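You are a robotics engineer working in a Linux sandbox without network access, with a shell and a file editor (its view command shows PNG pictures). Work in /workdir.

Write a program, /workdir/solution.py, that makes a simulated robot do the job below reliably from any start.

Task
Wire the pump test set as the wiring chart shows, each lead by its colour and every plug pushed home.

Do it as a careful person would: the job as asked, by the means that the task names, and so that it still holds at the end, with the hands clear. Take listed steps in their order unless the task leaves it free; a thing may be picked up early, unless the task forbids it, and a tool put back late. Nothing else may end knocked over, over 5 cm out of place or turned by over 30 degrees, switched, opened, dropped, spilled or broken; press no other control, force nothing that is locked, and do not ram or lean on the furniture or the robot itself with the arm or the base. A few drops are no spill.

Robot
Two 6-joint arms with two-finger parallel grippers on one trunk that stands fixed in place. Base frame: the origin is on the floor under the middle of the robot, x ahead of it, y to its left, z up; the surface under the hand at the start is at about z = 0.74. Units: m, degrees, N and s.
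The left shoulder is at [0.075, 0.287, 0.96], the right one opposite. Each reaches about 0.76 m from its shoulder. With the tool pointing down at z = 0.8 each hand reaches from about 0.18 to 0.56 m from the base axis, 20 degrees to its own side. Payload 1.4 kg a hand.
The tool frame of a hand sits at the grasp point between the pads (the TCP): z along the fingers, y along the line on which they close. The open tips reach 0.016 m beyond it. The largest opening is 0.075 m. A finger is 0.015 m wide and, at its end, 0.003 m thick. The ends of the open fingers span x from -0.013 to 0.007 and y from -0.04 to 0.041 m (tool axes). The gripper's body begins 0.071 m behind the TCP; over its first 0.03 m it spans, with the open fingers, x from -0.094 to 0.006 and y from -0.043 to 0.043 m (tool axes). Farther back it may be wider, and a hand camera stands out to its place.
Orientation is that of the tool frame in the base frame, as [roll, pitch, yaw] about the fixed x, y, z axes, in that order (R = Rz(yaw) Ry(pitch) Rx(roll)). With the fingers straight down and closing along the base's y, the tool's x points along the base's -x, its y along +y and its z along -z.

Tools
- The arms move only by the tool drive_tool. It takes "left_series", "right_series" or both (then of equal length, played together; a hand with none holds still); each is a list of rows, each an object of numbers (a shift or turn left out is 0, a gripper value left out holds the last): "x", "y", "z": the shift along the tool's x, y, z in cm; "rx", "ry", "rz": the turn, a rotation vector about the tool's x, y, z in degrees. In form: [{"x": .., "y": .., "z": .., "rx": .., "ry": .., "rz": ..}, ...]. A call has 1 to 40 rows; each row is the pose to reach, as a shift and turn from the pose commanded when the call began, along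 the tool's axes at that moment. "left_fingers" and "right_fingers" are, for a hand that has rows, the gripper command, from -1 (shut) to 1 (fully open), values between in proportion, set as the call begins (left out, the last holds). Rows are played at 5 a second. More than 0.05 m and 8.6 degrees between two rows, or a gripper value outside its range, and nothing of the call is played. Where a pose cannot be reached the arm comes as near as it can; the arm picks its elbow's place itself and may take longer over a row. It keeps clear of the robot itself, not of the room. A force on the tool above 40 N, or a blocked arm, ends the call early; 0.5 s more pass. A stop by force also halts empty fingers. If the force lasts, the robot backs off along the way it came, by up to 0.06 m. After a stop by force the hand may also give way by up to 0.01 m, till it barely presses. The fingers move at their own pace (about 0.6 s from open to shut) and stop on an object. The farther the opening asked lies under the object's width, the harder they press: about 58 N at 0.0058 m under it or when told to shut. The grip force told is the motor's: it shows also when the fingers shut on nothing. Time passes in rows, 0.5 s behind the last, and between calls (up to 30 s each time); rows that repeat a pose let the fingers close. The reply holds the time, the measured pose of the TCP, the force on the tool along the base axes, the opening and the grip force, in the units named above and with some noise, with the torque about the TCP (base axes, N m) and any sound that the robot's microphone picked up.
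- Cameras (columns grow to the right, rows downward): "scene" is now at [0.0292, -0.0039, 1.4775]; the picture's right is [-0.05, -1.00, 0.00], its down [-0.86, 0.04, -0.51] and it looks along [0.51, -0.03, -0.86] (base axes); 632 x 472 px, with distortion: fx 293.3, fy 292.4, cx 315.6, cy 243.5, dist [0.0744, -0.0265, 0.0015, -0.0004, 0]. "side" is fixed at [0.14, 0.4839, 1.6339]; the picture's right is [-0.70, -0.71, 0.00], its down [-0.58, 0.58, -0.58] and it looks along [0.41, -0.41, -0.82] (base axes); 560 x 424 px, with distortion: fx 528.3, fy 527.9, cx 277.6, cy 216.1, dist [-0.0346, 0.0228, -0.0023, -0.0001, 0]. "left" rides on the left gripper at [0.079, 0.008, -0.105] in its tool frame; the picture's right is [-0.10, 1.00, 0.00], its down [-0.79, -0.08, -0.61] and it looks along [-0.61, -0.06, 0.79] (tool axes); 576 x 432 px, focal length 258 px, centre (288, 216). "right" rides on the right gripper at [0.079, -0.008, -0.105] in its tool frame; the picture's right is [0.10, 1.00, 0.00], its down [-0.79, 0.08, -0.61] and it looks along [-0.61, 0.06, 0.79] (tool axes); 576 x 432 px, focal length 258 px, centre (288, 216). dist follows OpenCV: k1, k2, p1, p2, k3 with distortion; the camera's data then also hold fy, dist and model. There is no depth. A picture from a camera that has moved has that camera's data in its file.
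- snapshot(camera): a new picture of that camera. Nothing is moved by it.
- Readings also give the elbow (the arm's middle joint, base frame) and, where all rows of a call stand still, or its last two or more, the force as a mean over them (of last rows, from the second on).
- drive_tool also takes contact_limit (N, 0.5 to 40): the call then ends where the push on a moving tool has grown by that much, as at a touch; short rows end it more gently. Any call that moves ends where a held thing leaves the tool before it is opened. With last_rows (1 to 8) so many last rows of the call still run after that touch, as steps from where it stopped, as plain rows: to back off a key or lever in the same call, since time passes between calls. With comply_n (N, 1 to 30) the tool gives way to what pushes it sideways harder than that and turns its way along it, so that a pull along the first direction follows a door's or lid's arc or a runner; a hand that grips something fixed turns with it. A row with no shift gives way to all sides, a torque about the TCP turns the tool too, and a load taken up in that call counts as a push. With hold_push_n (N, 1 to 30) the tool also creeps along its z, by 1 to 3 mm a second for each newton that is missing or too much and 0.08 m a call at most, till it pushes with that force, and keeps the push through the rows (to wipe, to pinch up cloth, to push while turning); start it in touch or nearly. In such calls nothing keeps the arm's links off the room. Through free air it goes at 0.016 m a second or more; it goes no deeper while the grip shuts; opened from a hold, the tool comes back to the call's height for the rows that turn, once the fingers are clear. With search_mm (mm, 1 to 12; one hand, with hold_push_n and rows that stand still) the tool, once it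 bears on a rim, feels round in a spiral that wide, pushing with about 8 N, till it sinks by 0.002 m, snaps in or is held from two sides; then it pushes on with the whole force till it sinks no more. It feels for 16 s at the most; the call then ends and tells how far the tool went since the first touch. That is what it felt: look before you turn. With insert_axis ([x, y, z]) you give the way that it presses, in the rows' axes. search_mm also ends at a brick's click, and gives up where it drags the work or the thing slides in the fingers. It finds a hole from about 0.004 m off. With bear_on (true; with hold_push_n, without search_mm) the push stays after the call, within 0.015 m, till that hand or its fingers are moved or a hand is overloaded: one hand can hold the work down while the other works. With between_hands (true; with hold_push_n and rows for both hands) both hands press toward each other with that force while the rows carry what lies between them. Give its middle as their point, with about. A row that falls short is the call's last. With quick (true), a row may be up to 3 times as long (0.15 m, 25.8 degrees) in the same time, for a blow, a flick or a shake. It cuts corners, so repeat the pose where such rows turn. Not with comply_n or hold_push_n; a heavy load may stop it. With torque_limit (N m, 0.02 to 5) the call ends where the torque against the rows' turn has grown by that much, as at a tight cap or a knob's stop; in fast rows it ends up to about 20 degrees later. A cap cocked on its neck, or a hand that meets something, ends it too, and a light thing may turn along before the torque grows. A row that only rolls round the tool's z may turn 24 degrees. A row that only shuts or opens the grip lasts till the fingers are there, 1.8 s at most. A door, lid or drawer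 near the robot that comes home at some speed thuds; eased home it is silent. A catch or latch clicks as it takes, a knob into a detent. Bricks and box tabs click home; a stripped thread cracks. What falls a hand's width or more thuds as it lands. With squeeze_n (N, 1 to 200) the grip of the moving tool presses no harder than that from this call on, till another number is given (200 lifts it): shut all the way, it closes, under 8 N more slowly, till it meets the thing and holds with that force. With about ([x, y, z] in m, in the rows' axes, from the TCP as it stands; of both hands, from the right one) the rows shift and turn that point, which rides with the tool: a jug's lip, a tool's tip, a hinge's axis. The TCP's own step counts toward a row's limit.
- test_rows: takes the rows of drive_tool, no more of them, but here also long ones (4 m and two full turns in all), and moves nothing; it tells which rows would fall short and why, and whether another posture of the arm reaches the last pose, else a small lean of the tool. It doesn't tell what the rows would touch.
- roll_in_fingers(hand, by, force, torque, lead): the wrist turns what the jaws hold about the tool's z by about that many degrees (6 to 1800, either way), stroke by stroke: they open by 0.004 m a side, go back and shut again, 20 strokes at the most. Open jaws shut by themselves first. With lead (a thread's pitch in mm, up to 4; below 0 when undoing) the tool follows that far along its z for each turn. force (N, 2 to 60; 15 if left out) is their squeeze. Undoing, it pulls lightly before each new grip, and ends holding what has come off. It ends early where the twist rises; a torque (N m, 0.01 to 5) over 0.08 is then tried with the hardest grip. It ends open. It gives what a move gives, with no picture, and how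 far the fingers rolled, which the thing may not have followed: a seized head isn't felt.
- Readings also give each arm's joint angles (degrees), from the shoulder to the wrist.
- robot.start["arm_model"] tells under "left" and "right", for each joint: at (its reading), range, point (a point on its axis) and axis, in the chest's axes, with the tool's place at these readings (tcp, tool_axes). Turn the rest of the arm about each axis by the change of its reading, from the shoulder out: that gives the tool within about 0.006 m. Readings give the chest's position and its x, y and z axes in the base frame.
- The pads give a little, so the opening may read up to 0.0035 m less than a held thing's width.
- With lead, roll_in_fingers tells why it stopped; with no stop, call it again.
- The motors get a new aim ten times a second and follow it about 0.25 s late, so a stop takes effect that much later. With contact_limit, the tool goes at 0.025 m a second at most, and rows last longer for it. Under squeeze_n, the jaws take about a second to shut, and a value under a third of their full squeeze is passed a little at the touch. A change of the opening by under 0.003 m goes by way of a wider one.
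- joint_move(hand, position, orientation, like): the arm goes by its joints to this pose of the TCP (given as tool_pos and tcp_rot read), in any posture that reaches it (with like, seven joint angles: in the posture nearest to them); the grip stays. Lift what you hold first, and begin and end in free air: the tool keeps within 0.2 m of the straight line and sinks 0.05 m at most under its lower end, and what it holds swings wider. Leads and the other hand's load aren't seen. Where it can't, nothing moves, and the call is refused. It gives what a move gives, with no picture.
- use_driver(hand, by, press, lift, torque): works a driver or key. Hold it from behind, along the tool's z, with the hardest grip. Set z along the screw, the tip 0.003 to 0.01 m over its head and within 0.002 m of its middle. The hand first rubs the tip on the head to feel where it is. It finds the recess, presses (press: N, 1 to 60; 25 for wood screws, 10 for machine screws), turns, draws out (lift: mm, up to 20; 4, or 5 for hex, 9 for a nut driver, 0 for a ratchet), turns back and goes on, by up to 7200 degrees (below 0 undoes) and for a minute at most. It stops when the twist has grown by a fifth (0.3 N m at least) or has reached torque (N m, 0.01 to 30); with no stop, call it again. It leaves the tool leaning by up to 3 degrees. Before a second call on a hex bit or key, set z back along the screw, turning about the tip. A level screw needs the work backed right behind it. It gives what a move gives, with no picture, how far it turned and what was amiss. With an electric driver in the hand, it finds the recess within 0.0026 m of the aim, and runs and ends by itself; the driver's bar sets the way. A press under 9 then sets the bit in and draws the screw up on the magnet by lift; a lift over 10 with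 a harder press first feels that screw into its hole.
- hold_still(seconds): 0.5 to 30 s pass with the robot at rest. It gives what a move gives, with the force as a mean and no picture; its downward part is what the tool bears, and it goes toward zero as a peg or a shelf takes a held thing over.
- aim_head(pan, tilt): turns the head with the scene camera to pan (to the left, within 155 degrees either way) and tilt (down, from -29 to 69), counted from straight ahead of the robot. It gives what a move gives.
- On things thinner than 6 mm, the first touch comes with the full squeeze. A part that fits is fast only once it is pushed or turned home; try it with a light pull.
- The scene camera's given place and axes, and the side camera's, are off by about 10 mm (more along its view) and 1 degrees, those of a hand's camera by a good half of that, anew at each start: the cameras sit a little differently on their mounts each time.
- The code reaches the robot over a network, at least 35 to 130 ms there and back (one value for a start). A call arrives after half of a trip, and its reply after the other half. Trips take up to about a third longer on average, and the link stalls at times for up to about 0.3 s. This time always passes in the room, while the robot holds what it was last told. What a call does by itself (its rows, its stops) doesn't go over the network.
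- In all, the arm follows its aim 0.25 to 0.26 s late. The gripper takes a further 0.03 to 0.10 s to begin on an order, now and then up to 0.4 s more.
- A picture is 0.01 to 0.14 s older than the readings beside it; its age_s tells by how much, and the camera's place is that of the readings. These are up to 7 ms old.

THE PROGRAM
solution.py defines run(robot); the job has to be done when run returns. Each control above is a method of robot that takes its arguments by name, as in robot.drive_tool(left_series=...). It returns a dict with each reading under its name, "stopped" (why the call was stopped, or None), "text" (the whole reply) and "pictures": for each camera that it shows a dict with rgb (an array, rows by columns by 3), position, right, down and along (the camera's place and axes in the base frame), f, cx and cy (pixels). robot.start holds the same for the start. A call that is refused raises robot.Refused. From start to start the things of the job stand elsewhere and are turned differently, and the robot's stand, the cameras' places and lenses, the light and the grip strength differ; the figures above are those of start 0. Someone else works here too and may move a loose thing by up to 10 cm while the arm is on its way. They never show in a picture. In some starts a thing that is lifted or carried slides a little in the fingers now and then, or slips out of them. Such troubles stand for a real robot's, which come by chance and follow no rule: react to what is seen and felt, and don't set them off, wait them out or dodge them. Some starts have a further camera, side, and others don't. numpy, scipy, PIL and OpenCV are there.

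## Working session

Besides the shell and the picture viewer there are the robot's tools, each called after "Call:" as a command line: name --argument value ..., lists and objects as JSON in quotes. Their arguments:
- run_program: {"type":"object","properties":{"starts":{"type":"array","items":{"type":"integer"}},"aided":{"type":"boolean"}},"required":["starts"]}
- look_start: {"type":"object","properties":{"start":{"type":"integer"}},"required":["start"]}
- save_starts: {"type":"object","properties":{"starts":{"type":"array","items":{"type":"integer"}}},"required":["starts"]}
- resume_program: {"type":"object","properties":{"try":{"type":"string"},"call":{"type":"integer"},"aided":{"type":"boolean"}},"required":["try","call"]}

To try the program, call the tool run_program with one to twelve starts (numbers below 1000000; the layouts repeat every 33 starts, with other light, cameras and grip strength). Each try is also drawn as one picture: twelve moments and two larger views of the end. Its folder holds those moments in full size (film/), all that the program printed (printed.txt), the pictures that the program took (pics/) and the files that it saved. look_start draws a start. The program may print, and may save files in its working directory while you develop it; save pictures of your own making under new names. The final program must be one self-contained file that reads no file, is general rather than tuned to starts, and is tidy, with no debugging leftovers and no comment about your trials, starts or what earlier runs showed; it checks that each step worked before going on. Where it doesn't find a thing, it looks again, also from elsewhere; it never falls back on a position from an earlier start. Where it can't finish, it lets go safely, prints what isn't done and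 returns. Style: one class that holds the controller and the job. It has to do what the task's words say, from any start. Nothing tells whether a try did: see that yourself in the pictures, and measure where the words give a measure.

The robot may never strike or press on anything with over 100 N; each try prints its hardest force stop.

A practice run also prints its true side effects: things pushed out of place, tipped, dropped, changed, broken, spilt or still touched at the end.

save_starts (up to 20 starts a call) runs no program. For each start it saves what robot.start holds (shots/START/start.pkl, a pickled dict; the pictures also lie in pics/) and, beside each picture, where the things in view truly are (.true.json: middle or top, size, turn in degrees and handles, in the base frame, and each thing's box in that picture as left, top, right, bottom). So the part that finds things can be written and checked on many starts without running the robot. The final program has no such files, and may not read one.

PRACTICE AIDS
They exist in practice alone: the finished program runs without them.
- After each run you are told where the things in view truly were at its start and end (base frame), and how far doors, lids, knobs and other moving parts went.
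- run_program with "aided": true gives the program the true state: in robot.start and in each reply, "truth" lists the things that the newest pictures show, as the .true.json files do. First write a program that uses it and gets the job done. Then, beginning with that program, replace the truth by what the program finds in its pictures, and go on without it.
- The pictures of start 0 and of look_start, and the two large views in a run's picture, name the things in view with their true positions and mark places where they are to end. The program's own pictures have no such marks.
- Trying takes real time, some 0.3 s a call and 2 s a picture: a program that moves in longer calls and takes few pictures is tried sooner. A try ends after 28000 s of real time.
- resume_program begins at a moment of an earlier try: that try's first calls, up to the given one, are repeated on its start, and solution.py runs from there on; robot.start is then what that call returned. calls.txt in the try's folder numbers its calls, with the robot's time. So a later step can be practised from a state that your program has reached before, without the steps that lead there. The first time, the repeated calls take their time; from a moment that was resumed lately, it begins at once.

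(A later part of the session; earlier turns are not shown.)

Call:
run_program --starts '[429,430,431,437,440,451]' --aided true

```text
start 429: the program ran to its end; ended at 1339 s after 1074 calls; force stops 1, the hardest at 44 N; side effects: none; picture: runs/047_start429/film.png
truly, at the start (base frame, m): blue patch lead middle [0.295, -0.019, 0.743]; blue plug middle [0.296, 0.209, 0.746], turned 0.0 degrees; blue plug middle [0.295, -0.247, 0.746], turned 0.0 degrees; red patch lead middle [0.35, 0.039, 0.743]; red plug middle [0.356, 0.267, 0.746], turned -1.0 degrees; red plug middle [0.344, -0.189, 0.746], turned -1.0 degrees; yellow patch lead middle [0.371, -0.074, 0.743]; yellow plug middle [0.375, 0.153, 0.746], turned -1.0 degrees; yellow plug middle [0.367, -0.302, 0.746], turned -1.0 degrees; black patch lead middle [0.407, 0.067, 0.743]; black plug middle [0.42, 0.295, 0.746], turned -3.0 degrees; black plug middle [0.394, -0.16, 0.746], turned -3.0 degrees; brown patch lead middle [0.457, -0.117, 0.743]; brown plug middle [0.475, 0.11, 0.746], turned -4.0 degrees; brown plug middle [0.439, -0.344, 0.746], turned -4.0 degrees
truly, at the end (base frame, m): blue patch lead middle [0.393, -0.095, 0.785]; blue plug middle [0.498, -0.04, 0.785], turned -90.0 degrees; blue plug middle [0.498, -0.218, 0.785], turned 90.0 degrees; red patch lead middle [0.386, 0.19, 0.764]; red plug middle [0.498, 0.291, 0.785], turned 89.0 degrees; red plug middle [0.498, 0.1, 0.785], turned 89.0 degrees; yellow patch lead middle [0.384, -0.175, 0.764]; yellow plug middle [0.498, -0.08, 0.785], turned -90.0 degrees; yellow plug middle [0.498, -0.26, 0.785], turned 91.0 degrees; black patch lead middle [0.392, 0.14, 0.763]; black plug middle [0.498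, 0.249, 0.785], turned -89.0 degrees; black plug middle [0.496, 0.059, 0.785], turned 92.0 degrees; brown patch lead middle [0.409, -0.153, 0.769]; brown plug middle [0.498, 0.0, 0.785], turned -89.0 degrees; brown plug middle [0.498, -0.302, 0.785], turned 90.0 degrees; torn diaphragm middle [0.34, 0.59, 0.749], turned -20.0 degrees
VICTIM red True
All five leads are plugged in as the chart shows.
calls 1073 done 10 cpu 127

start 430: the program ran to its end; ended at 1186 s after 934 calls; force stops 0; side effects: none; picture: runs/047_start430/film.png
truly, at the start (base frame, m): blue patch lead middle [0.316, -0.106, 0.743]; blue plug middle [0.317, 0.122, 0.746], turned 0.0 degrees; blue plug middle [0.315, -0.334, 0.746], turned 0.0 degrees; red patch lead middle [0.349, -0.016, 0.743]; red plug middle [0.348, 0.212, 0.746], turned 0.0 degrees; red plug middle [0.35, -0.244, 0.746], turned 0.0 degrees; yellow patch lead middle [0.374, -0.124, 0.743]; yellow plug middle [0.384, 0.104, 0.746], turned -3.0 degrees; yellow plug middle [0.363, -0.352, 0.746], turned -3.0 degrees; black patch lead middle [0.451, 0.031, 0.743]; black plug middle [0.439, 0.258, 0.746], turned 3.0 degrees; black plug middle [0.463, -0.197, 0.746], turned 3.0 degrees; brown patch lead middle [0.47, -0.061, 0.743]; brown plug middle [0.46, 0.167, 0.746], turned 3.0 degrees; brown plug middle [0.48, -0.289, 0.746], turned 3.0 degrees
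truly, at the end (base frame, m): blue patch lead middle [0.382, -0.18, 0.768]; blue plug middle [0.498, -0.09, 0.785], turned -91.0 degrees; blue plug middle [0.498, -0.268, 0.785], turned -90.0 degrees; red patch lead middle [0.392, 0.119, 0.77]; red plug middle [0.498, 0.241, 0.785], turned -90.0 degrees; red plug middle [0.498, 0.05, 0.785], turned 92.0 degrees; yellow patch lead middle [0.384, -0.227, 0.764]; yellow plug middle [0.498, -0.13, 0.785], turned -89.0 degrees; yellow plug middle [0.498, -0.31, 0.785], turned 90.0 degrees; black patch lead middle [0.385, 0.1, 0.764]; black plug middle [0.498, 0.199, 0.785], turned -89.0 degrees; black plug middle [0.498, 0.01, 0.785], turned 91.0 degrees; brown patch lead middle [0.415, -0.189, 0.767]; brown plug middle [0.498, -0.05, 0.785], turned -87.0 degrees; brown plug middle [0.498, -0.352, 0.785], turned 90.0 degrees; torn diaphragm middle [0.34, 0.54, 0.749], turned -20.0 degrees
VICTIM blue True
All five leads are plugged in as the chart shows.
calls 933 done 10 cpu 94

start 431: the program ran to its end; ended at 1092 s after 857 calls; force stops 0; side effects: none; picture: runs/047_start431/film.png
truly, at the start (base frame, m): blue patch lead middle [0.264, -0.164, 0.743]; blue plug middle [0.26, 0.064, 0.746], turned 1.0 degrees; blue plug middle [0.267, -0.392, 0.746], turned 1.0 degrees; red patch lead middle [0.308, 0.084, 0.743]; red plug middle [0.33, 0.31, 0.746], turned -6.0 degrees; red plug middle [0.285, -0.143, 0.746], turned -6.0 degrees; yellow patch lead middle [0.324, -0.108, 0.743]; yellow plug middle [0.332, 0.119, 0.746], turned -2.0 degrees; yellow plug middle [0.317, -0.336, 0.746], turned -2.0 degrees; black patch lead middle [0.409, 0.047, 0.743]; black plug middle [0.427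, 0.274, 0.746], turned -6.0 degrees; black plug middle [0.424, -0.177, 0.746], turned 10.0 degrees; brown patch lead middle [0.386, -0.073, 0.744]; brown plug middle [0.408, 0.153, 0.746], turned -9.0 degrees; brown plug middle [0.402, -0.298, 0.746], turned 13.0 degrees
truly, at the end (base frame, m): blue patch lead middle [0.334, -0.186, 0.765]; blue plug middle [0.448, -0.09, 0.785], turned -89.0 degrees; blue plug middle [0.448, -0.268, 0.785], turned 90.0 degrees; red patch lead middle [0.336, 0.144, 0.765]; red plug middle [0.448, 0.241, 0.785], turned 90.0 degrees; red plug middle [0.448, 0.05, 0.785], turned 90.0 degrees; yellow patch lead middle [0.334, -0.224, 0.763]; yellow plug middle [0.448, -0.13, 0.785], turned -88.0 degrees; yellow plug middle [0.448, -0.31, 0.785], turned 91.0 degrees; black patch lead middle [0.335, 0.099, 0.764]; black plug middle [0.448, 0.199, 0.785], turned -89.0 degrees; black plug middle [0.448, 0.01, 0.785], turned 91.0 degrees; brown patch lead middle [0.36, -0.203, 0.767]; brown plug middle [0.448, -0.05, 0.785], turned -89.0 degrees; brown plug middle [0.448, -0.352, 0.785], turned 90.0 degrees; torn diaphragm middle [0.29, 0.54, 0.749], turned -20.0 degrees
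VICTIM red True
All five leads are plugged in as the chart shows.
calls 856 done 10 cpu 82

start 437: the program ran to its end; ended at 1227 s after 955 calls; force stops 0; side effects: none; picture: runs/047_start437/film.png
truly, at the start (base frame, m): blue patch lead middle [0.241, 0.02, 0.743]; blue plug middle [0.243, 0.248, 0.746], turned 0.0 degrees; blue plug middle [0.239, -0.208, 0.746], turned 0.0 degrees; red patch lead middle [0.292, 0.094, 0.743]; red plug middle [0.296, 0.322, 0.746], turned -1.0 degrees; red plug middle [0.289, -0.134, 0.746], turned -1.0 degrees; yellow patch lead middle [0.323, -0.035, 0.743]; yellow plug middle [0.337, 0.192, 0.746], turned -3.0 degrees; yellow plug middle [0.31, -0.263, 0.746], turned -3.0 degrees; black patch lead middle [0.367, 0.055, 0.743]; black plug middle [0.383, 0.283, 0.746], turned -4.0 degrees; black plug middle [0.351, -0.172, 0.746], turned -4.0 degrees; brown patch lead middle [0.419, -0.039, 0.743]; brown plug middle [0.426, 0.189, 0.746], turned -2.0 degrees; brown plug middle [0.412, -0.267, 0.746], turned -2.0 degrees
truly, at the end (base frame, m): blue patch lead middle [0.363, -0.082, 0.783]; blue plug middle [0.448, -0.039, 0.785], turned -91.0 degrees; blue plug middle [0.448, -0.218, 0.785], turned 90.0 degrees; red patch lead middle [0.338, 0.176, 0.767]; red plug middle [0.448, 0.291, 0.785], turned -89.0 degrees; red plug middle [0.447, 0.1, 0.785], turned 90.0 degrees; yellow patch lead middle [0.333, -0.171, 0.771]; yellow plug middle [0.448, -0.08, 0.785], turned -89.0 degrees; yellow plug middle [0.448, -0.26, 0.785], turned 90.0 degrees; black patch lead middle [0.383, 0.111, 0.779]; black plug middle [0.448, 0.249, 0.785], turned 91.0 degrees; black plug middle [0.448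, 0.06, 0.785], turned -89.0 degrees; brown patch lead middle [0.359, -0.154, 0.763]; brown plug middle [0.448, 0.0, 0.785], turned -89.0 degrees; brown plug middle [0.448, -0.302, 0.785], turned 91.0 degrees; torn diaphragm middle [0.29, 0.59, 0.749], turned -20.0 degrees
VICTIM black False
All five leads are plugged in as the chart shows.
calls 954 done 10 cpu 113

start 440: the program ran to its end; ended at 1040 s after 821 calls; force stops 0; side effects: none; picture: runs/047_start440/film.png
truly, at the start (base frame, m): blue patch lead middle [0.252, -0.052, 0.743]; blue plug middle [0.243, 0.176, 0.746], turned 2.0 degrees; blue plug middle [0.26, -0.28, 0.746], turned 2.0 degrees; red patch lead middle [0.265, 0.099, 0.743]; red plug middle [0.244, 0.326, 0.746], turned 5.0 degrees; red plug middle [0.286, -0.128, 0.746], turned 5.0 degrees; yellow patch lead middle [0.342, -0.058, 0.743]; yellow plug middle [0.336, 0.17, 0.746], turned 2.0 degrees; yellow plug middle [0.349, -0.286, 0.746], turned 2.0 degrees; black patch lead middle [0.378, 0.11, 0.743]; black plug middle [0.358, 0.336, 0.746], turned 7.0 degrees; black plug middle [0.391, -0.117, 0.746], turned 5.0 degrees; brown patch lead middle [0.406, 0.032, 0.743]; brown plug middle [0.384, 0.259, 0.746], turned 5.0 degrees; brown plug middle [0.426, -0.196, 0.746], turned 4.0 degrees; wiring chart middle [0.693, 0.103, 0.873], turned -92.0 degrees
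truly, at the end (base frame, m): blue patch lead middle [0.368, -0.078, 0.777]; blue plug middle [0.448, -0.04, 0.785], turned -91.0 degrees; blue plug middle [0.447, -0.218, 0.785], turned 89.0 degrees; red patch lead middle [0.374, 0.139, 0.779]; red plug middle [0.447, 0.29, 0.785], turned 92.0 degrees; red plug middle [0.448, 0.1, 0.785], turned 91.0 degrees; yellow patch lead middle [0.334, -0.175, 0.763]; yellow plug middle [0.448, -0.08, 0.785], turned -89.0 degrees; yellow plug middle [0.447, -0.26, 0.785], turned 91.0 degrees; black patch lead middle [0.336, 0.149, 0.762]; black plug middle [0.448, 0.249, 0.785], turned -88.0 degrees; black plug middle [0.448, 0.06, 0.785], turned 91.0 degrees; brown patch lead middle [0.359, -0.153, 0.768]; brown plug middle [0.448, 0.0, 0.785], turned -89.0 degrees; brown plug middle [0.447, -0.302, 0.785], turned 90.0 degrees; torn diaphragm middle [0.29, 0.59, 0.749], turned -20.0 degrees
VICTIM red False
All five leads are plugged in as the chart shows.
calls 820 done 10 cpu 103

start 451: the program ran to its end; ended at 1044 s after 798 calls; force stops 1, the hardest at 40 N; side effects: none; picture: runs/047_start451/film.png
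truly, at the start (base frame, m): blue patch lead middle [0.253, 0.01, 0.743]; blue plug middle [0.258, 0.237, 0.746], turned -1.0 degrees; blue plug middle [0.249, -0.218, 0.746], turned -1.0 degrees; red patch lead middle [0.276, 0.107, 0.743]; red plug middle [0.272, 0.335, 0.746], turned 1.0 degrees; red plug middle [0.279, -0.121, 0.746], turned 1.0 degrees; yellow patch lead middle [0.341, -0.086, 0.743]; yellow plug middle [0.322, 0.141, 0.746], turned 5.0 degrees; yellow plug middle [0.361, -0.313, 0.746], turned 5.0 degrees; black patch lead middle [0.409, 0.116, 0.743]; black plug middle [0.386, 0.343, 0.746], turned 6.0 degrees; black plug middle [0.432, -0.111, 0.746], turned 6.0 degrees; brown patch lead middle [0.394, -0.029, 0.743]; brown plug middle [0.386, 0.199, 0.746], turned 2.0 degrees; brown plug middle [0.402, -0.256, 0.746], turned 2.0 degrees; wiring chart middle [0.68, -0.011, 0.873], turned -87.0 degrees
truly, at the end (base frame, m): blue patch lead middle [0.337, -0.14, 0.783]; blue plug middle [0.448, -0.04, 0.785], turned -89.0 degrees; blue plug middle [0.448, -0.218, 0.785], turned 92.0 degrees; red patch lead middle [0.335, 0.19, 0.765]; red plug middle [0.448, 0.291, 0.785], turned -91.0 degrees; red plug middle [0.448, 0.1, 0.785], turned 92.0 degrees; yellow patch lead middle [0.396, -0.212, 0.771]; yellow plug middle [0.448, -0.08, 0.785], turned -89.0 degrees; yellow plug middle [0.448, -0.26, 0.785], turned 90.0 degrees; black patch lead middle [0.335, 0.149, 0.764]; black plug middle [0.448, 0.249, 0.785], turned -88.0 degrees; black plug middle [0.448, 0.06, 0.785], turned 90.0 degrees; brown patch lead middle [0.358, -0.153, 0.772]; brown plug middle [0.448, 0.0, 0.785], turned -90.0 degrees; brown plug middle [0.447, -0.302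, 0.785], turned -93.0 degrees; torn diaphragm middle [0.29, 0.59, 0.749], turned -20.0 degrees
VICTIM brown True
All five leads are plugged in as the chart shows.
calls 797 done 10 cpu 90
```

```bash
cd /workdir; cp -r src old/src_047; ls runs | tail -12; for s in 429 430 431 437 440 451; do echo "=== $s"; grep "VICTIM\|JOB\|tow\|>>\|inspect\|RESEAT" runs/047_start$s/log.txt | cut -c1-170; done
```

```text
046_start1038
046_start1039
046_start1040
046_start1041
046_start1042
046_start1048
047_start429
047_start430
047_start431
047_start437
047_start440
047_start451
=== 429
 39 t70 JOB ('blue', 'draw') [298.1 -257.1 746.8 y-89.5 p-0.0] right lay turn=0 tilt=10 lean=0 roll=0 cost=4
 71 t105 JOB ('red', 'draw') [351.5 278.0 745.7 y89.7 p0.0] left lay turn=-15 tilt=37 lean=0 roll=0 cost=4
101 t144 JOB ('yellow', 'draw') [368.9 -313.9 743.1 y-86.0 p-0.0] right lay turn=0 tilt=37 lean=0 roll=0 cost=0
131 t182 JOB ('black', 'draw') [416.2 308.1 744.3 y87.3 p0.0] left lay turn=0 tilt=37 lean=0 roll=0 cost=0
160 t222 JOB ('brown', 'draw') [441.0 -354.0 745.5 y-92.2 p-0.0] right lay turn=0 tilt=37 lean=0 roll=0 cost=0
210 t294 VICTIM red True
211 t294 JOB ('red', 0) [338.6 28.1 744.6 y-93.4 p-0.0] CONT P+ left lay turn=0 tilt=37 lean=0 roll=0 cost=0
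275 t376 JOB ('brown', 0) [464.0 31.9 744.2 y84.6 p0.0] CONT U right direct turn=0 tilt=37 lean=-8 roll=0 cost=3
312 t410   >> Setback: the fingers did not close on the brown plug alone.
319 t420 JOB ('black', 0) [396.4 22.5 742.2 y-90.1 p-0.0] CONT P- left direct turn=0 tilt=37 lean=0 roll=0 cost=0
359 t470 JOB ('black', 'last') [378.3 401.7 741.0 y71.1 p0.0] ARRA _ left direct turn=0 tilt=37 lean=0 roll=0 cost=0
390 t509 JOB ('yellow', 0) [368.1 32.6 746.3 y89.3 p0.0] CONT W right direct turn=0 tilt=37 lean=0 roll=0 cost=0
427 t555 JOB ('yellow', 'last') [372.9 -426.9 748.5 y-71.4 p-0.0] MOTO W right direct turn=0 tilt=37 lean=0 roll=0 cost=0
466 t596 JOB ('brown', 0) [459.0 46.0 741.4 y81.3 p0.0] CONT U right direct turn=-15 tilt=37 lean=0 roll=0 cost=12
504 t639 JOB ('brown', 'last') [446.6 -347.6 744.5 y-64.0 p-0.0] MOTO U right direct turn=0 tilt=37 lean=0 roll=0 cost=0
537 t677 JOB ('blue', 0) [291.5 27.4 745.1 y91.2 p0.0] CONT V right direct turn=0 tilt=37 lean=0 roll=0 cost=0
574 t719 JOB ('blue', 'last') [303.4 -380.7 743.1 y-85.4 p-0.0] MOTO V right direct turn=0 tilt=37 lean=0 roll=0 cost=0
616 t766 JOB ('red', 1) [320.8 290.2 745.3 y85.6 p0.0] ARRA * left direct turn=-15 tilt=37 lean=0 roll=0 cost=4
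619 t772   >> Setback: the red plug is not as planned
635 t793 JOB ('red', 1) [320.2 242.8 748.6 y85.5 p0.0] ARRA * left direct turn=-15 tilt=37 lean=0 roll=0 cost=4
677 t840 JOB ('red', 'last') [398.4 -112.7 740.9 y-82.4 p-0.0] CONT P+ left direct turn=0 tilt=37 lean=0 roll=0 cost=0
717 t897   inspect red True [ 1.5 -0.2  0.1]
717 t897   inspect black True [ 1.7  0.4 -1.2]
717 t897   inspect brown True [-1.1 -0.4  0.4]
717 t897   inspect blue True [ 0.4  0.1 -0.7]
717 t897   inspect yellow True [ 0.9 -0.4 -0.4]
719 t899   inspect red True [-0.2 -4.5 11. ]
721 t900   inspect red True [-5.9 -8.1 -6.4]
753 t945 JOB ('red', 'last') [487.3 57.2 746.3 y-17.3 p-0.0] CONT P+ left direct turn=15 tilt=37 lean=0 roll=0 cost=15
759 t954   >> Setback: the red plug is not as planned
791 t993 JOB TOW ('red', 'last') [504.4 58.3 739.8 y-11.6 p0.0]
794 t999   >> Setback: the red plug is not where it was seen.
824 t1034 JOB ('red', 'last') [487.5 56.7 745.5 y-19.0 p-0.0] CONT P+ left direct turn=15 tilt=37 lean=0 roll=0 cost=15
830 t1044   >> Setback: the red plug is not as planned
862 t1083 JOB TOW ('red', 'last') [504.5 60.5 738.8 y-8.3 p0.0]
865 t1089   >> Setback: the red plug is not where it was seen.
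895 t1124 JOB ('red', 'last') [521.2 463.4 747.7 y-93.6 p-0.0] CONT P+ left direct turn=15 tilt=37 lean=8 roll=0 cost=13
902 t1134   >> Setback: the red plug is not as planned
934 t1176 JOB ('red', 'last') [519.9 452.4 747.4 y-97.3 p-0.0] CONT P+ left lay turn=180 tilt=10 lean=0 roll=0 cost=32
971 t1210   >> Setback: the fingers did not close on the red plug alone.
1003 t1253 JOB ('red', 'last') [487.4 57.7 745.5 y-17.0 p-0.0] CONT P+ left direct turn=15 tilt=37 lean=0 roll=0 cost=16
1021 t1273   >> Setback: the left hand met something (stopped in row 2 (left hand): the force on the tool passed its limit at 44 N (the readings are from after the stop);
1024 t1276   >> Setback: the left hand was held back.
1033 t1286 JOB ('red', 'last') [395.0 15.9 744.4 y-40.4 p-0.0] CONT P+ left direct turn=0 tilt=37 lean=0 roll=0 cost=0
1065 t1325   inspect red True [-1.5  0.2  0.4]
1065 t1325   inspect black True [-1.4  0.3  0.1]
1067 t1326   inspect red True [-1.   0.1  0.2]
1070 t1333   inspect red True [-0.4  0.   0.2]
1070 t1333   inspect black True [-0.1  0.6 -1. ]
1070 t1333   inspect brown True [-1.2 -0.3  0.1]
1070 t1333   inspect blue True [-0.6 -0.   0.2]
1070 t1333   inspect yellow True [ 0.2 -0.1 -0.2]
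1072 t1336   inspect brown True [ 0.1 -0.  -0.3]
1072 t1336   inspect blue True [-1.2  0.1  0.3]
1072 t1336   inspect yellow True [-0.7  0.4  0.2]
1073 t1339   >> All five leads are plugged in as the chart shows.
=== 430
 39 t70 JOB ('blue', 'draw') [336.8 -342.8 745.1 y-88.6 p-0.0] right lay turn=0 tilt=37 lean=0 roll=0 cost=0
 67 t105 JOB ('yellow', 'draw') [385.7 -357.6 742.9 y-92.0 p-0.0] right lay turn=0 tilt=37 lean=0 roll=0 cost=0
 97 t141 JOB ('red', 'draw') [353.4 227.4 744.2 y93.4 p0.0] left lay turn=0 tilt=10 lean=0 roll=0 cost=4
131 t182 JOB ('brown', 'draw') [487.5 -294.2 745.5 y-86.1 p-0.0] right lay turn=0 tilt=37 lean=8 roll=0 cost=3
135 t193   >> Setback: the brown plug is not as planned
136 t193 JOB ('black', 'draw') [443.4 274.7 744.2 y93.9 p0.0] left lay turn=-15 tilt=37 lean=0 roll=0 cost=4
165 t231 JOB ('brown', 'draw') [501.4 -296.6 745.2 y-87.8 p0.0] right lay turn=15 tilt=37 lean=15 roll=0 cost=10
207 t298 VICTIM blue True
208 t298 JOB ('blue', 0) [341.9 6.3 746.9 y92.2 p0.0] CONT V right lay turn=0 tilt=37 lean=0 roll=0 cost=0
246 t343 JOB ('brown', 0) [454.2 -10.6 741.3 y88.0 p0.0] CONT U right direct turn=0 tilt=37 lean=0 roll=0 cost=0
290 t394 JOB ('brown', 'last') [439.5 -392.5 743.7 y-70.8 p-0.0] MOTO U right direct turn=0 tilt=37 lean=0 roll=0 cost=0
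324 t433 JOB ('black', 0) [441.0 -2.2 743.8 y-75.0 p-0.0] CONT P- left direct turn=0 tilt=37 lean=0 roll=0 cost=0
375 t491 JOB ('black', 'last') [342.9 357.6 742.3 y80.2 p0.0] ARRA _ left direct turn=0 tilt=37 lean=0 roll=0 cost=0
405 t530 JOB ('yellow', 0) [379.2 -9.2 743.1 y88.8 p0.0] CONT W right direct turn=0 tilt=37 lean=0 roll=0 cost=0
445 t579 JOB ('yellow', 'last') [388.4 -473.6 750.4 y-73.8 p-0.0] MOTO W right direct turn=0 tilt=37 lean=0 roll=0 cost=0
476 t616 JOB ('red', 0) [363.7 -12.1 746.0 y-92.4 p-0.0] CONT P+ left direct turn=0 tilt=37 lean=0 roll=0 cost=0
509 t657 JOB ('red', 'last') [368.6 402.1 740.9 y78.2 p0.0] ARRA * left direct turn=0 tilt=37 lean=0 roll=0 cost=0
544 t700 JOB ('blue', 1) [315.9 -291.2 745.5 y-85.6 p-0.0] MOTO V right direct turn=15 tilt=37 lean=0 roll=0 cost=4
547 t707   >> Setback: the blue plug is not as planned
548 t707 JOB ('blue', 1) [302.7 -250.2 743.6 y-94.1 p0.0] MOTO V right direct turn=15 tilt=37 lean=-8 roll=0 cost=11
591 t752 JOB ('blue', 'last') [344.8 112.9 741.3 y87.1 p0.0] CONT V right direct turn=0 tilt=37 lean=0 roll=0 cost=0
610 t773   >> Setback: the right hand was held back.
625 t790 JOB ('blue', 'last') [393.2 122.5 744.3 y84.5 p0.0] CONT V right direct turn=0 tilt=37 lean=0 roll=0 cost=0
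709 t905   inspect red True [-1.  -0.2  0.5]
709 t905   inspect black True [-0.9  0.  -0.1]
709 t905   inspect brown True [-0.7 -0.4 -0.1]
709 t905   inspect blue True [  6.8 -15.2   6.2]
709 t905   inspect yellow True [-0.7 -0.   0.1]
711 t906   inspect blue True [-1.3  3.   0.2]
713 t908   inspect blue True [  7.8 -19.8   6.2]
744 t946 JOB TOW ('blue', 'last') [507.9 -45.5 745.2 y16.1 p0.0]
762 t971   tow [507.9 -45.5 745.2 y16.1 p0.0] left spot [439.5 -69.2 738.4 y24.5 p0.0] angles [24.  0. 37.] -18 back 0.106 alone False tips 0.7435 [1.2, -1.5, 5.8] seen [
765 t976   >> Setback: the left hand was held back.
781 t999 JOB ('blue', 'last') [485.5 -35.3 746.9 y30.9 p0.0] CONT V left direct turn=0 tilt=37 lean=0 roll=0 cost=40
810 t1027   >> Setback: the left hand was held back.
825 t1047 JOB ('blue', 'last') [380.0 -20.9 747.0 y44.1 p0.0] CONT V left direct turn=0 tilt=37 lean=0 roll=0 cost=0
863 t1092   inspect red True [-1.2  0.   0.1]
863 t1092   inspect black True [-1.5  0.1  0.3]
865 t1094   inspect black True [-0.7 -0.1  0.3]
868 t1100   inspect red True [-0.9 -0.1  0.2]
868 t1100   inspect black True [-1.   0.1 -0. ]
868 t1100   inspect brown True [  7.7 -14.5   7.6]
868 t1100   inspect blue True [-0.8  0.2 -0.5]
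868 t1100   inspect yellow True [-0.1 -0.1 -0.4]
870 t1102   inspect brown True [  5.5 -18.5   7.9]
872 t1104   inspect brown True [15.3 13.3  9.8]
874 t1106   inspect brown True [-0.5 -0.  -0.1]
874 t1106   inspect blue True [-1.2  0.2  0.3]
874 t1106   inspect yellow True [-1.   0.1  0.5]
879 t1111 JOB ('brown', 'last') [415.5 26.1 747.8 y44.6 p0.0] CONT U left direct turn=0 tilt=37 lean=0 roll=0 cost=0
927 t1172   inspect red True [-1.   0.3  0.1]
927 t1172   inspect black True [-1.3  0.1  0.2]
930 t1179   inspect red True [-0.8 -0.2  0.6]
930 t1179   inspect black True [-0.8 -0.3  0.2]
930 t1179   inspect brown True [-0.9 -0.6  0.5]
930 t1179   inspect blue True [-1.1 -0.  -0. ]
930 t1179   inspect yellow True [ 0.1 -0.3 -0.1]
932 t1182   inspect brown True [-0.4  0.   0.2]
932 t1182   inspect blue True [-1.   0.3  0.6]
932 t1182   inspect yellow True [-1.1 -0.1  0.1]
933 t1186   >> All five leads are plugged in as the chart shows.
=== 431
 39 t74 JOB ('blue', 'draw') [257.5 -406.6 740.3 y-88.4 p-0.0] right lay turn=0 tilt=37 lean=0 roll=0 cost=0
 67 t109 JOB ('red', 'draw') [325.8 321.2 743.5 y84.4 p0.0] left lay turn=0 tilt=37 lean=0 roll=0 cost=0
101 t152 JOB ('yellow', 'draw') [304.2 -354.9 746.6 y-94.2 p-0.0] right lay turn=0 tilt=37 lean=0 roll=0 cost=0
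131 t192 JOB ('brown', 'draw') [393.5 -310.8 745.8 y-78.5 p-0.0] right lay turn=0 tilt=37 lean=0 roll=0 cost=0
162 t230 JOB ('black', 'draw') [424.8 281.7 741.8 y81.4 p0.0] left lay turn=0 tilt=37 lean=-15 roll=0 cost=6
205 t295 VICTIM red True
206 t295 JOB ('red', 0) [287.0 -27.4 745.6 y-95.6 p-0.0] CONT P+ left lay turn=0 tilt=37 lean=0 roll=0 cost=0
253 t356 JOB ('black', 0) [402.6 -25.3 745.4 y-81.5 p-0.0] CONT P- left direct turn=0 tilt=37 lean=0 roll=0 cost=0
302 t421 JOB ('black', 'last') [328.1 341.7 742.9 y70.3 p0.0] ARRA _ left direct turn=0 tilt=37 lean=0 roll=0 cost=0
337 t465 JOB ('brown', 0) [377.5 -23.4 744.6 y89.7 p0.0] CONT U right direct turn=0 tilt=37 lean=0 roll=0 cost=0
389 t526 JOB ('brown', 'last') [359.7 -396.6 743.5 y-64.3 p-0.0] MOTO U right direct turn=0 tilt=37 lean=0 roll=0 cost=0
471 t640   >> Setback: the brown plug did not go into its socket.
486 t656 JOB ('brown', 'last') [385.9 -363.2 744.5 y-53.2 p-0.0] MOTO U right direct turn=0 tilt=37 lean=0 roll=0 cost=0
514 t693 JOB ('yellow', 0) [319.0 -22.0 744.9 y88.0 p0.0] CONT W right direct turn=0 tilt=37 lean=0 roll=0 cost=0
568 t753 JOB ('yellow', 'last') [320.9 -486.4 748.7 y-68.3 p-0.0] MOTO W right direct turn=0 tilt=37 lean=0 roll=0 cost=0
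614 t806 JOB ('blue', 0) [252.8 -27.5 743.6 y89.5 p0.0] CONT V right direct turn=0 tilt=37 lean=0 roll=0 cost=0
660 t862 JOB ('blue', 'last') [253.4 -438.8 743.9 y-80.0 p-0.0] MOTO V right direct turn=0 tilt=37 lean=0 roll=0 cost=0
691 t902 JOB ('red', 1) [269.3 231.9 747.1 y89.0 p0.0] ARRA * left direct turn=-15 tilt=37 lean=8 roll=0 cost=14
694 t908   >> Setback: the red plug is not as planned
695 t908 JOB ('red', 1) [267.8 188.6 747.5 y91.1 p0.0] ARRA * right direct turn=0 tilt=37 lean=0 roll=20 cost=10
739 t971 JOB ('red', 'last') [332.9 -166.0 744.3 y-89.0 p-0.0] CONT P+ left direct turn=0 tilt=37 lean=0 roll=0 cost=3
794 t1021   >> Setback: the fingers did not come down beside the red plug.
796 t1022 JOB ('red', 'last') [331.4 -171.2 756.5 y-92.2 p0.0] CONT P+ left direct turn=15 tilt=37 lean=0 roll=0 cost=14
798 t1023   >> Setback: the red plug is not as planned
799 t1023 JOB ('red', 'last') [294.8 -133.2 757.1 y-91.5 p0.0] CONT P+ left direct turn=-15 tilt=37 lean=0 roll=0 cost=11
849 t1078   inspect red True [-0.9  0.4 -0. ]
849 t1078   inspect black True [-0.8 -0.3 -0. ]
853 t1085   inspect red True [-1.3 -0.4  0.6]
853 t1085   inspect black True [-0.9 -0.   0.4]
853 t1085   inspect brown True [-1.  -0.2  0.4]
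853 t1085   inspect blue True [-0.9  0.2  0.4]
853 t1085   inspect yellow True [-0.4  0.1  0. ]
855 t1089   inspect brown True [-0.6  0.  -0.2]
855 t1089   inspect blue True [-0.9  0.3  0.4]
855 t1089   inspect yellow True [-0.5  0.1 -0.2]
856 t1092   >> All five leads are plugged in as the chart shows.
=== 437
 39 t71 JOB ('red', 'draw') [297.4 341.2 745.3 y91.2 p0.0] left lay turn=0 tilt=37 lean=0 roll=0 cost=0
 66 t106 JOB ('blue', 'draw') [249.5 -216.8 746.5 y-90.3 p-0.0] right lay turn=180 tilt=10 lean=0 roll=0 cost=8
102 t148 JOB ('black', 'draw') [391.7 296.7 743.9 y85.3 p0.0] left lay turn=0 tilt=37 lean=0 roll=0 cost=0
132 t188 JOB ('yellow', 'draw') [314.0 -278.1 748.2 y-93.6 p-0.0] right lay turn=15 tilt=37 lean=0 roll=0 cost=4
162 t226 JOB ('brown', 'draw') [418.0 -278.7 747.5 y-92.6 p-0.0] right lay turn=15 tilt=37 lean=0 roll=0 cost=4
208 t297 VICTIM black False
209 t297 JOB ('black', 0) [364.9 28.9 743.0 y-88.7 p-0.0] CONT P- left lay turn=0 tilt=37 lean=0 roll=0 cost=0
251 t346 JOB ('brown', 0) [417.8 32.3 743.4 y88.1 p0.0] CONT U right direct turn=0 tilt=37 lean=-8 roll=0 cost=3
298 t402 JOB ('brown', 'last') [392.7 -353.5 744.8 y-78.7 p-0.0] MOTO U right direct turn=0 tilt=37 lean=0 roll=0 cost=0
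330 t439 JOB ('yellow', 0) [327.0 32.8 747.1 y90.2 p0.0] CONT W right direct turn=0 tilt=37 lean=0 roll=0 cost=0
363 t480 JOB ('yellow', 'last') [331.5 -434.0 747.5 y-88.8 p-0.0] MOTO W right direct turn=0 tilt=37 lean=0 roll=0 cost=0
401 t522 JOB ('red', 0) [299.5 29.6 743.4 y-92.8 p-0.0] CONT P+ left direct turn=0 tilt=37 lean=0 roll=0 cost=0
447 t574 JOB ('red', 'last') [301.3 459.0 743.1 y85.4 p0.0] ARRA * left direct turn=0 tilt=37 lean=0 roll=0 cost=0
492 t629 JOB ('blue', 0) [259.4 18.2 744.8 y100.6 p0.0] CONT V right direct turn=0 tilt=37 lean=0 roll=0 cost=0
527 t675 JOB ('blue', 'last') [265.2 -384.9 743.5 y-84.9 p-0.0] MOTO V right direct turn=0 tilt=37 lean=0 roll=0 cost=0
560 t715 JOB TOW ('black', 0) [451.2 -3.0 744.9 y30.5 p0.0]
563 t718   >> Setback: the black plug is not where it was seen.
579 t744 JOB ('black', 0) [349.5 -210.8 739.3 y-93.3 p-0.0] CONT P- left direct turn=0 tilt=37 lean=0 roll=0 cost=9
603 t773   >> Setback: the left hand was held back.
626 t803 JOB ('black', 0) [407.8 -201.9 740.0 y-57.3 p-0.0] CONT P- right direct turn=0 tilt=37 lean=0 roll=0 cost=0
675 t863   inspect red True [-1.  -0.1  0.4]
675 t863   inspect black True [-4.2 -6.7 -5. ]
675 t863   inspect brown True [-0.9 -0.2  0.4]
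675 t863   inspect blue True [-0.1  0.  -0.3]
675 t863   inspect yellow True [ 0.2 -0.3 -0.2]
677 t865   inspect black True [-6.7 -5.8 -4.5]
679 t866   inspect black True [-10.1  -7.5  -7.9]
712 t914 JOB ('black', 1) [351.5 144.5 742.3 y129.2 p0.0] ARRA _ left lay turn=180 tilt=10 lean=0 roll=0 cost=32
760 t970 JOB ('black', 0) [363.6 1.9 740.7 y-43.5 p-0.0] CONT P- left direct turn=0 tilt=37 lean=0 roll=0 cost=0
800 t1023 JOB ('black', 'last') [337.0 146.2 742.1 y116.4 p0.0] ARRA _ right lay turn=0 tilt=10 lean=0 roll=30 cost=31
860 t1101 JOB ('black', 'last') [289.5 145.9 744.0 y104.6 p0.0] ARRA _ right direct turn=0 tilt=37 lean=0 roll=30 cost=6
905 t1166   inspect red True [-1.6  0.4  0.1]
905 t1166   inspect black True [-1.7 -1.   1.5]
907 t1168   inspect red True [-0.8 -0.1 -0.1]
907 t1168   inspect black True [-0.4  1.2  0.3]
909 t1169   inspect black True [ 1.8  0.8 -0.3]
914 t1173 JOB ('black', 'last') [440.8 243.4 744.0 y31.3 p0.0] ARRA _ left direct turn=0 tilt=37 lean=0 roll=0 cost=0
943 t1210   inspect red True [-2.   0.1  0.4]
943 t1210   inspect black True [-1.1 -0.1  0.4]
945 t1211   inspect red True [-1.1  0.  -0. ]
947 t1213   inspect red True [-1.5 -0.2  0.4]
951 t1221   inspect red True [-0.9  0.1  0.3]
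951 t1221   inspect black True [ 2.3  0.2 -0.8]
951 t1221   inspect brown True [-1.   0.1 -0.3]
951 t1221   inspect blue True [ 0.4  0.3 -0.3]
951 t1221   inspect yellow True [-0.  -0.2 -0.1]
953 t1224   inspect brown True [-0.6 -0.2 -0.1]
953 t1224   inspect blue True [-0.9  0.2  0.2]
953 t1224   inspect yellow True [-0.9  0.2  0.3]
954 t1227   >> All five leads are plugged in as the chart shows.
=== 440
 39 t71 JOB ('blue', 'draw') [244.1 -297.8 746.3 y-89.7 p-0.0] right lay turn=15 tilt=37 lean=0 roll=0 cost=4
 72 t107 JOB ('red', 'draw') [238.3 334.4 743.2 y91.9 p0.0] left lay turn=-15 tilt=37 lean=0 roll=0 cost=4
100 t144 JOB ('yellow', 'draw') [332.6 -301.0 745.9 y-88.2 p-0.0] right lay turn=0 tilt=37 lean=0 roll=0 cost=3
131 t182 JOB ('black', 'draw') [349.9 346.3 742.1 y96.4 p0.0] left lay turn=0 tilt=37 lean=0 roll=0 cost=1
163 t223 JOB ('brown', 'draw') [416.0 -208.3 745.2 y-86.9 p-0.0] right lay turn=15 tilt=37 lean=8 roll=0 cost=6
232 t314 JOB ('black', 'draw') [354.6 440.4 739.7 y92.2 p0.0] left lay turn=0 tilt=37 lean=0 roll=0 cost=0
262 t350 JOB ('brown', 'draw') [382.3 -390.9 746.6 y-86.3 p-0.0] right lay turn=0 tilt=37 lean=0 roll=0 cost=0
310 t424 VICTIM red False
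311 t424 JOB ('red', 0) [258.6 28.1 744.9 y-92.4 p-0.0] CONT P+ left lay turn=0 tilt=37 lean=0 roll=0 cost=0
355 t475 JOB ('black', 0) [362.2 25.6 744.2 y-88.3 p-0.0] CONT P- left direct turn=0 tilt=37 lean=0 roll=0 cost=0
392 t520 JOB ('black', 'last') [317.9 400.3 742.0 y73.3 p0.0] ARRA _ left direct turn=0 tilt=37 lean=0 roll=0 cost=0
424 t559 JOB ('brown', 0) [374.9 32.2 745.4 y91.9 p0.0] CONT U right direct turn=0 tilt=37 lean=0 roll=0 cost=0
502 t656 JOB ('brown', 'last') [353.3 -342.8 744.2 y-60.7 p-0.0] MOTO U right direct turn=0 tilt=37 lean=0 roll=0 cost=0
555 t719 JOB ('yellow', 0) [330.9 23.2 745.5 y91.0 p0.0] CONT W right direct turn=0 tilt=37 lean=0 roll=0 cost=0
590 t757 JOB ('yellow', 'last') [333.9 -434.0 748.8 y-69.8 p-0.0] MOTO W right direct turn=0 tilt=37 lean=0 roll=0 cost=0
628 t804 JOB ('blue', 0) [228.5 21.7 744.7 y91.3 p0.0] CONT V right direct turn=0 tilt=37 lean=0 roll=0 cost=0
663 t842 JOB ('blue', 'last') [241.7 -389.9 741.8 y-86.8 p-0.0] MOTO V right direct turn=0 tilt=37 lean=0 roll=0 cost=0
694 t878 JOB TOW ('red', 0) [441.8 35.3 743.7 y37.6 p0.0]
697 t882   >> Setback: the red plug is not where it was seen.
713 t909 JOB ('red', 0) [380.5 -237.7 744.7 y-79.3 p-0.0] CONT P+ right direct turn=0 tilt=37 lean=0 roll=0 cost=37
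753 t955 JOB ('red', 'last') [247.9 239.8 743.5 y97.8 p0.0] ARRA * right direct turn=0 tilt=37 lean=0 roll=30 cost=20
813 t1026   inspect red True [-1.4 -0.3  0.1]
813 t1026   inspect black True [-1.2 -0.4  0.4]
817 t1034   inspect red True [-0.2  0.2  0.2]
817 t1034   inspect black True [ 1.9  0.4 -1.4]
817 t1034   inspect brown True [-1.2  0.   0.1]
817 t1034   inspect blue True [-0.9  0.3  0.3]
817 t1034   inspect yellow True [ 0.7 -0.3 -0.5]
819 t1038   inspect brown True [-1.   0.2  0.3]
819 t1038   inspect blue True [-1.2  0.7  0.6]
819 t1038   inspect yellow True [-1.4 -0.1  0.2]
820 t1040   >> All five leads are plugged in as the chart shows.
=== 451
 39 t75 JOB ('red', 'draw') [263.6 344.2 745.3 y90.3 p0.0] left lay turn=0 tilt=37 lean=0 roll=0 cost=0
 69 t115 JOB ('blue', 'draw') [231.3 -232.8 745.9 y-92.2 p-0.0] right lay turn=180 tilt=10 lean=0 roll=0 cost=8
107 t160 JOB ('yellow', 'draw') [341.6 -331.3 745.5 y-84.9 p-0.0] right lay turn=0 tilt=37 lean=0 roll=0 cost=0
144 t204 JOB ('brown', 'draw') [383.1 -276.0 742.4 y-89.5 p-0.0] right lay turn=15 tilt=37 lean=0 roll=0 cost=4
178 t245 JOB ('black', 'draw') [379.6 346.0 744.4 y95.0 p0.0] left lay turn=0 tilt=37 lean=0 roll=0 cost=0
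231 t327 VICTIM brown True
232 t327 JOB ('brown', 0) [362.3 22.4 744.4 y88.3 p0.0] CONT U right lay turn=0 tilt=37 lean=0 roll=0 cost=0
278 t382 JOB ('black', 0) [406.7 23.8 745.2 y-79.0 p-0.0] CONT P- left direct turn=0 tilt=37 lean=8 roll=0 cost=3
282 t392   >> Setback: the black plug is not as planned
283 t392 JOB ('black', 0) [429.0 29.0 749.9 y-66.7 p0.0] CONT P- left direct turn=0 tilt=37 lean=8 roll=0 cost=10
288 t397   >> Setback: the black plug is not as planned
297 t412 JOB ('black', 0) [431.8 31.0 746.2 y-67.8 p-0.0] CONT P- left direct turn=0 tilt=37 lean=8 roll=0 cost=14
331 t457 JOB ('black', 'last') [333.4 395.3 743.4 y69.3 p0.0] ARRA _ left direct turn=0 tilt=37 lean=0 roll=0 cost=0
367 t503 JOB ('yellow', 0) [319.5 19.8 743.2 y92.1 p0.0] CONT W right direct turn=0 tilt=37 lean=0 roll=0 cost=0
405 t552 JOB ('yellow', 'last') [337.2 -448.3 744.9 y-87.6 p-0.0] MOTO W right direct turn=0 tilt=37 lean=0 roll=0 cost=0
445 t600 JOB ('red', 0) [266.2 12.1 745.3 y-91.1 p-0.0] CONT P+ left direct turn=0 tilt=37 lean=0 roll=0 cost=0
494 t660 JOB ('red', 'last') [262.8 441.2 743.8 y84.6 p0.0] ARRA * left direct turn=0 tilt=37 lean=0 roll=0 cost=0
539 t713 JOB ('blue', 0) [252.1 5.2 746.1 y98.1 p0.0] CONT V right direct turn=0 tilt=37 lean=0 roll=0 cost=0
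579 t764 JOB ('blue', 'last') [251.4 -394.9 742.2 y-85.1 p-0.0] MOTO V right direct turn=0 tilt=37 lean=0 roll=0 cost=0
612 t806 JOB ('brown', 1) [345.3 -251.0 746.1 y-69.5 p-0.0] MOTO U right direct turn=0 tilt=37 lean=0 roll=0 cost=0
614 t808   >> Setback: the brown plug is not as planned
615 t808 JOB ('brown', 1) [323.7 -260.0 743.5 y-57.0 p0.0] MOTO U right direct turn=0 tilt=37 lean=0 roll=0 cost=0
695 t900 JOB TOW ('brown', 'last') [421.9 42.6 746.5 y35.1 p0.0]
705 t915   tow [421.9 42.6 746.5 y35.1 p0.0] left spot [343.4 -18.3 739.7 y44.6 p0.0] angles [45.  0. 10.] -18 back 0.083 alone True tips 0.7445 [-0.4, -0.2, 5.4] seen [3
713 t929 JOB ('brown', 'last') [337.4 57.4 747.7 y55.2 p0.0] CONT U right direct turn=0 tilt=37 lean=0 roll=0 cost=0
750 t978   inspect red True [-1.   0.   0.1]
750 t978   inspect black True [-1.5  0.   0.4]
752 t980   inspect black True [-1.1  0.1  0.5]
756 t987   inspect red True [-0.5 -0.   0.3]
756 t987   inspect black True [ 0.3  0.2 -0.9]
756 t987   inspect brown True [-1.6  0.2 -0.1]
756 t987   inspect blue True [ 0.2  0.  -0.3]
756 t987   inspect yellow True [-0.  -0.5 -0.2]
758 t989   inspect brown True [-1.3 -0.1 -0.1]
760 t993   inspect brown True [-8.5  3.2 -6. ]
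760 t993   inspect blue True [-0.9  0.   0.9]
760 t993   inspect yellow True [-0.6 -0.3  0.1]
762 t994   inspect brown True [-4.1  0.  -0.7]
764 t996   inspect brown True [ 0.4 -0.6 -0.1]
764 t996 RESEAT brown MOTOR 0.0018428707867621519
788 t1028   inspect red True [-0.4  0.  -0.1]
788 t1028   inspect black True [-1.4  0.2  0.4]
792 t1036   inspect red True [-0.6 -0.1  0.4]
792 t1036   inspect black True [ 2.1  0.6 -1.3]
792 t1036   inspect brown True [-1.   0.2  0.1]
792 t1036   inspect blue True [-1.   0.   0.3]
792 t1036   inspect yellow True [ 0.5 -0.4 -0.7]
794 t1039   inspect brown True [-1.7  0.1  0.7]
794 t1039   inspect blue True [-1.   0.2  0.6]
794 t1039   inspect yellow True [-0.2 -0.6 -0.1]
796 t1041   inspect brown True [-1.1  0.3  0.5]
797 t1044   >> All five leads are plugged in as the chart shows.
```

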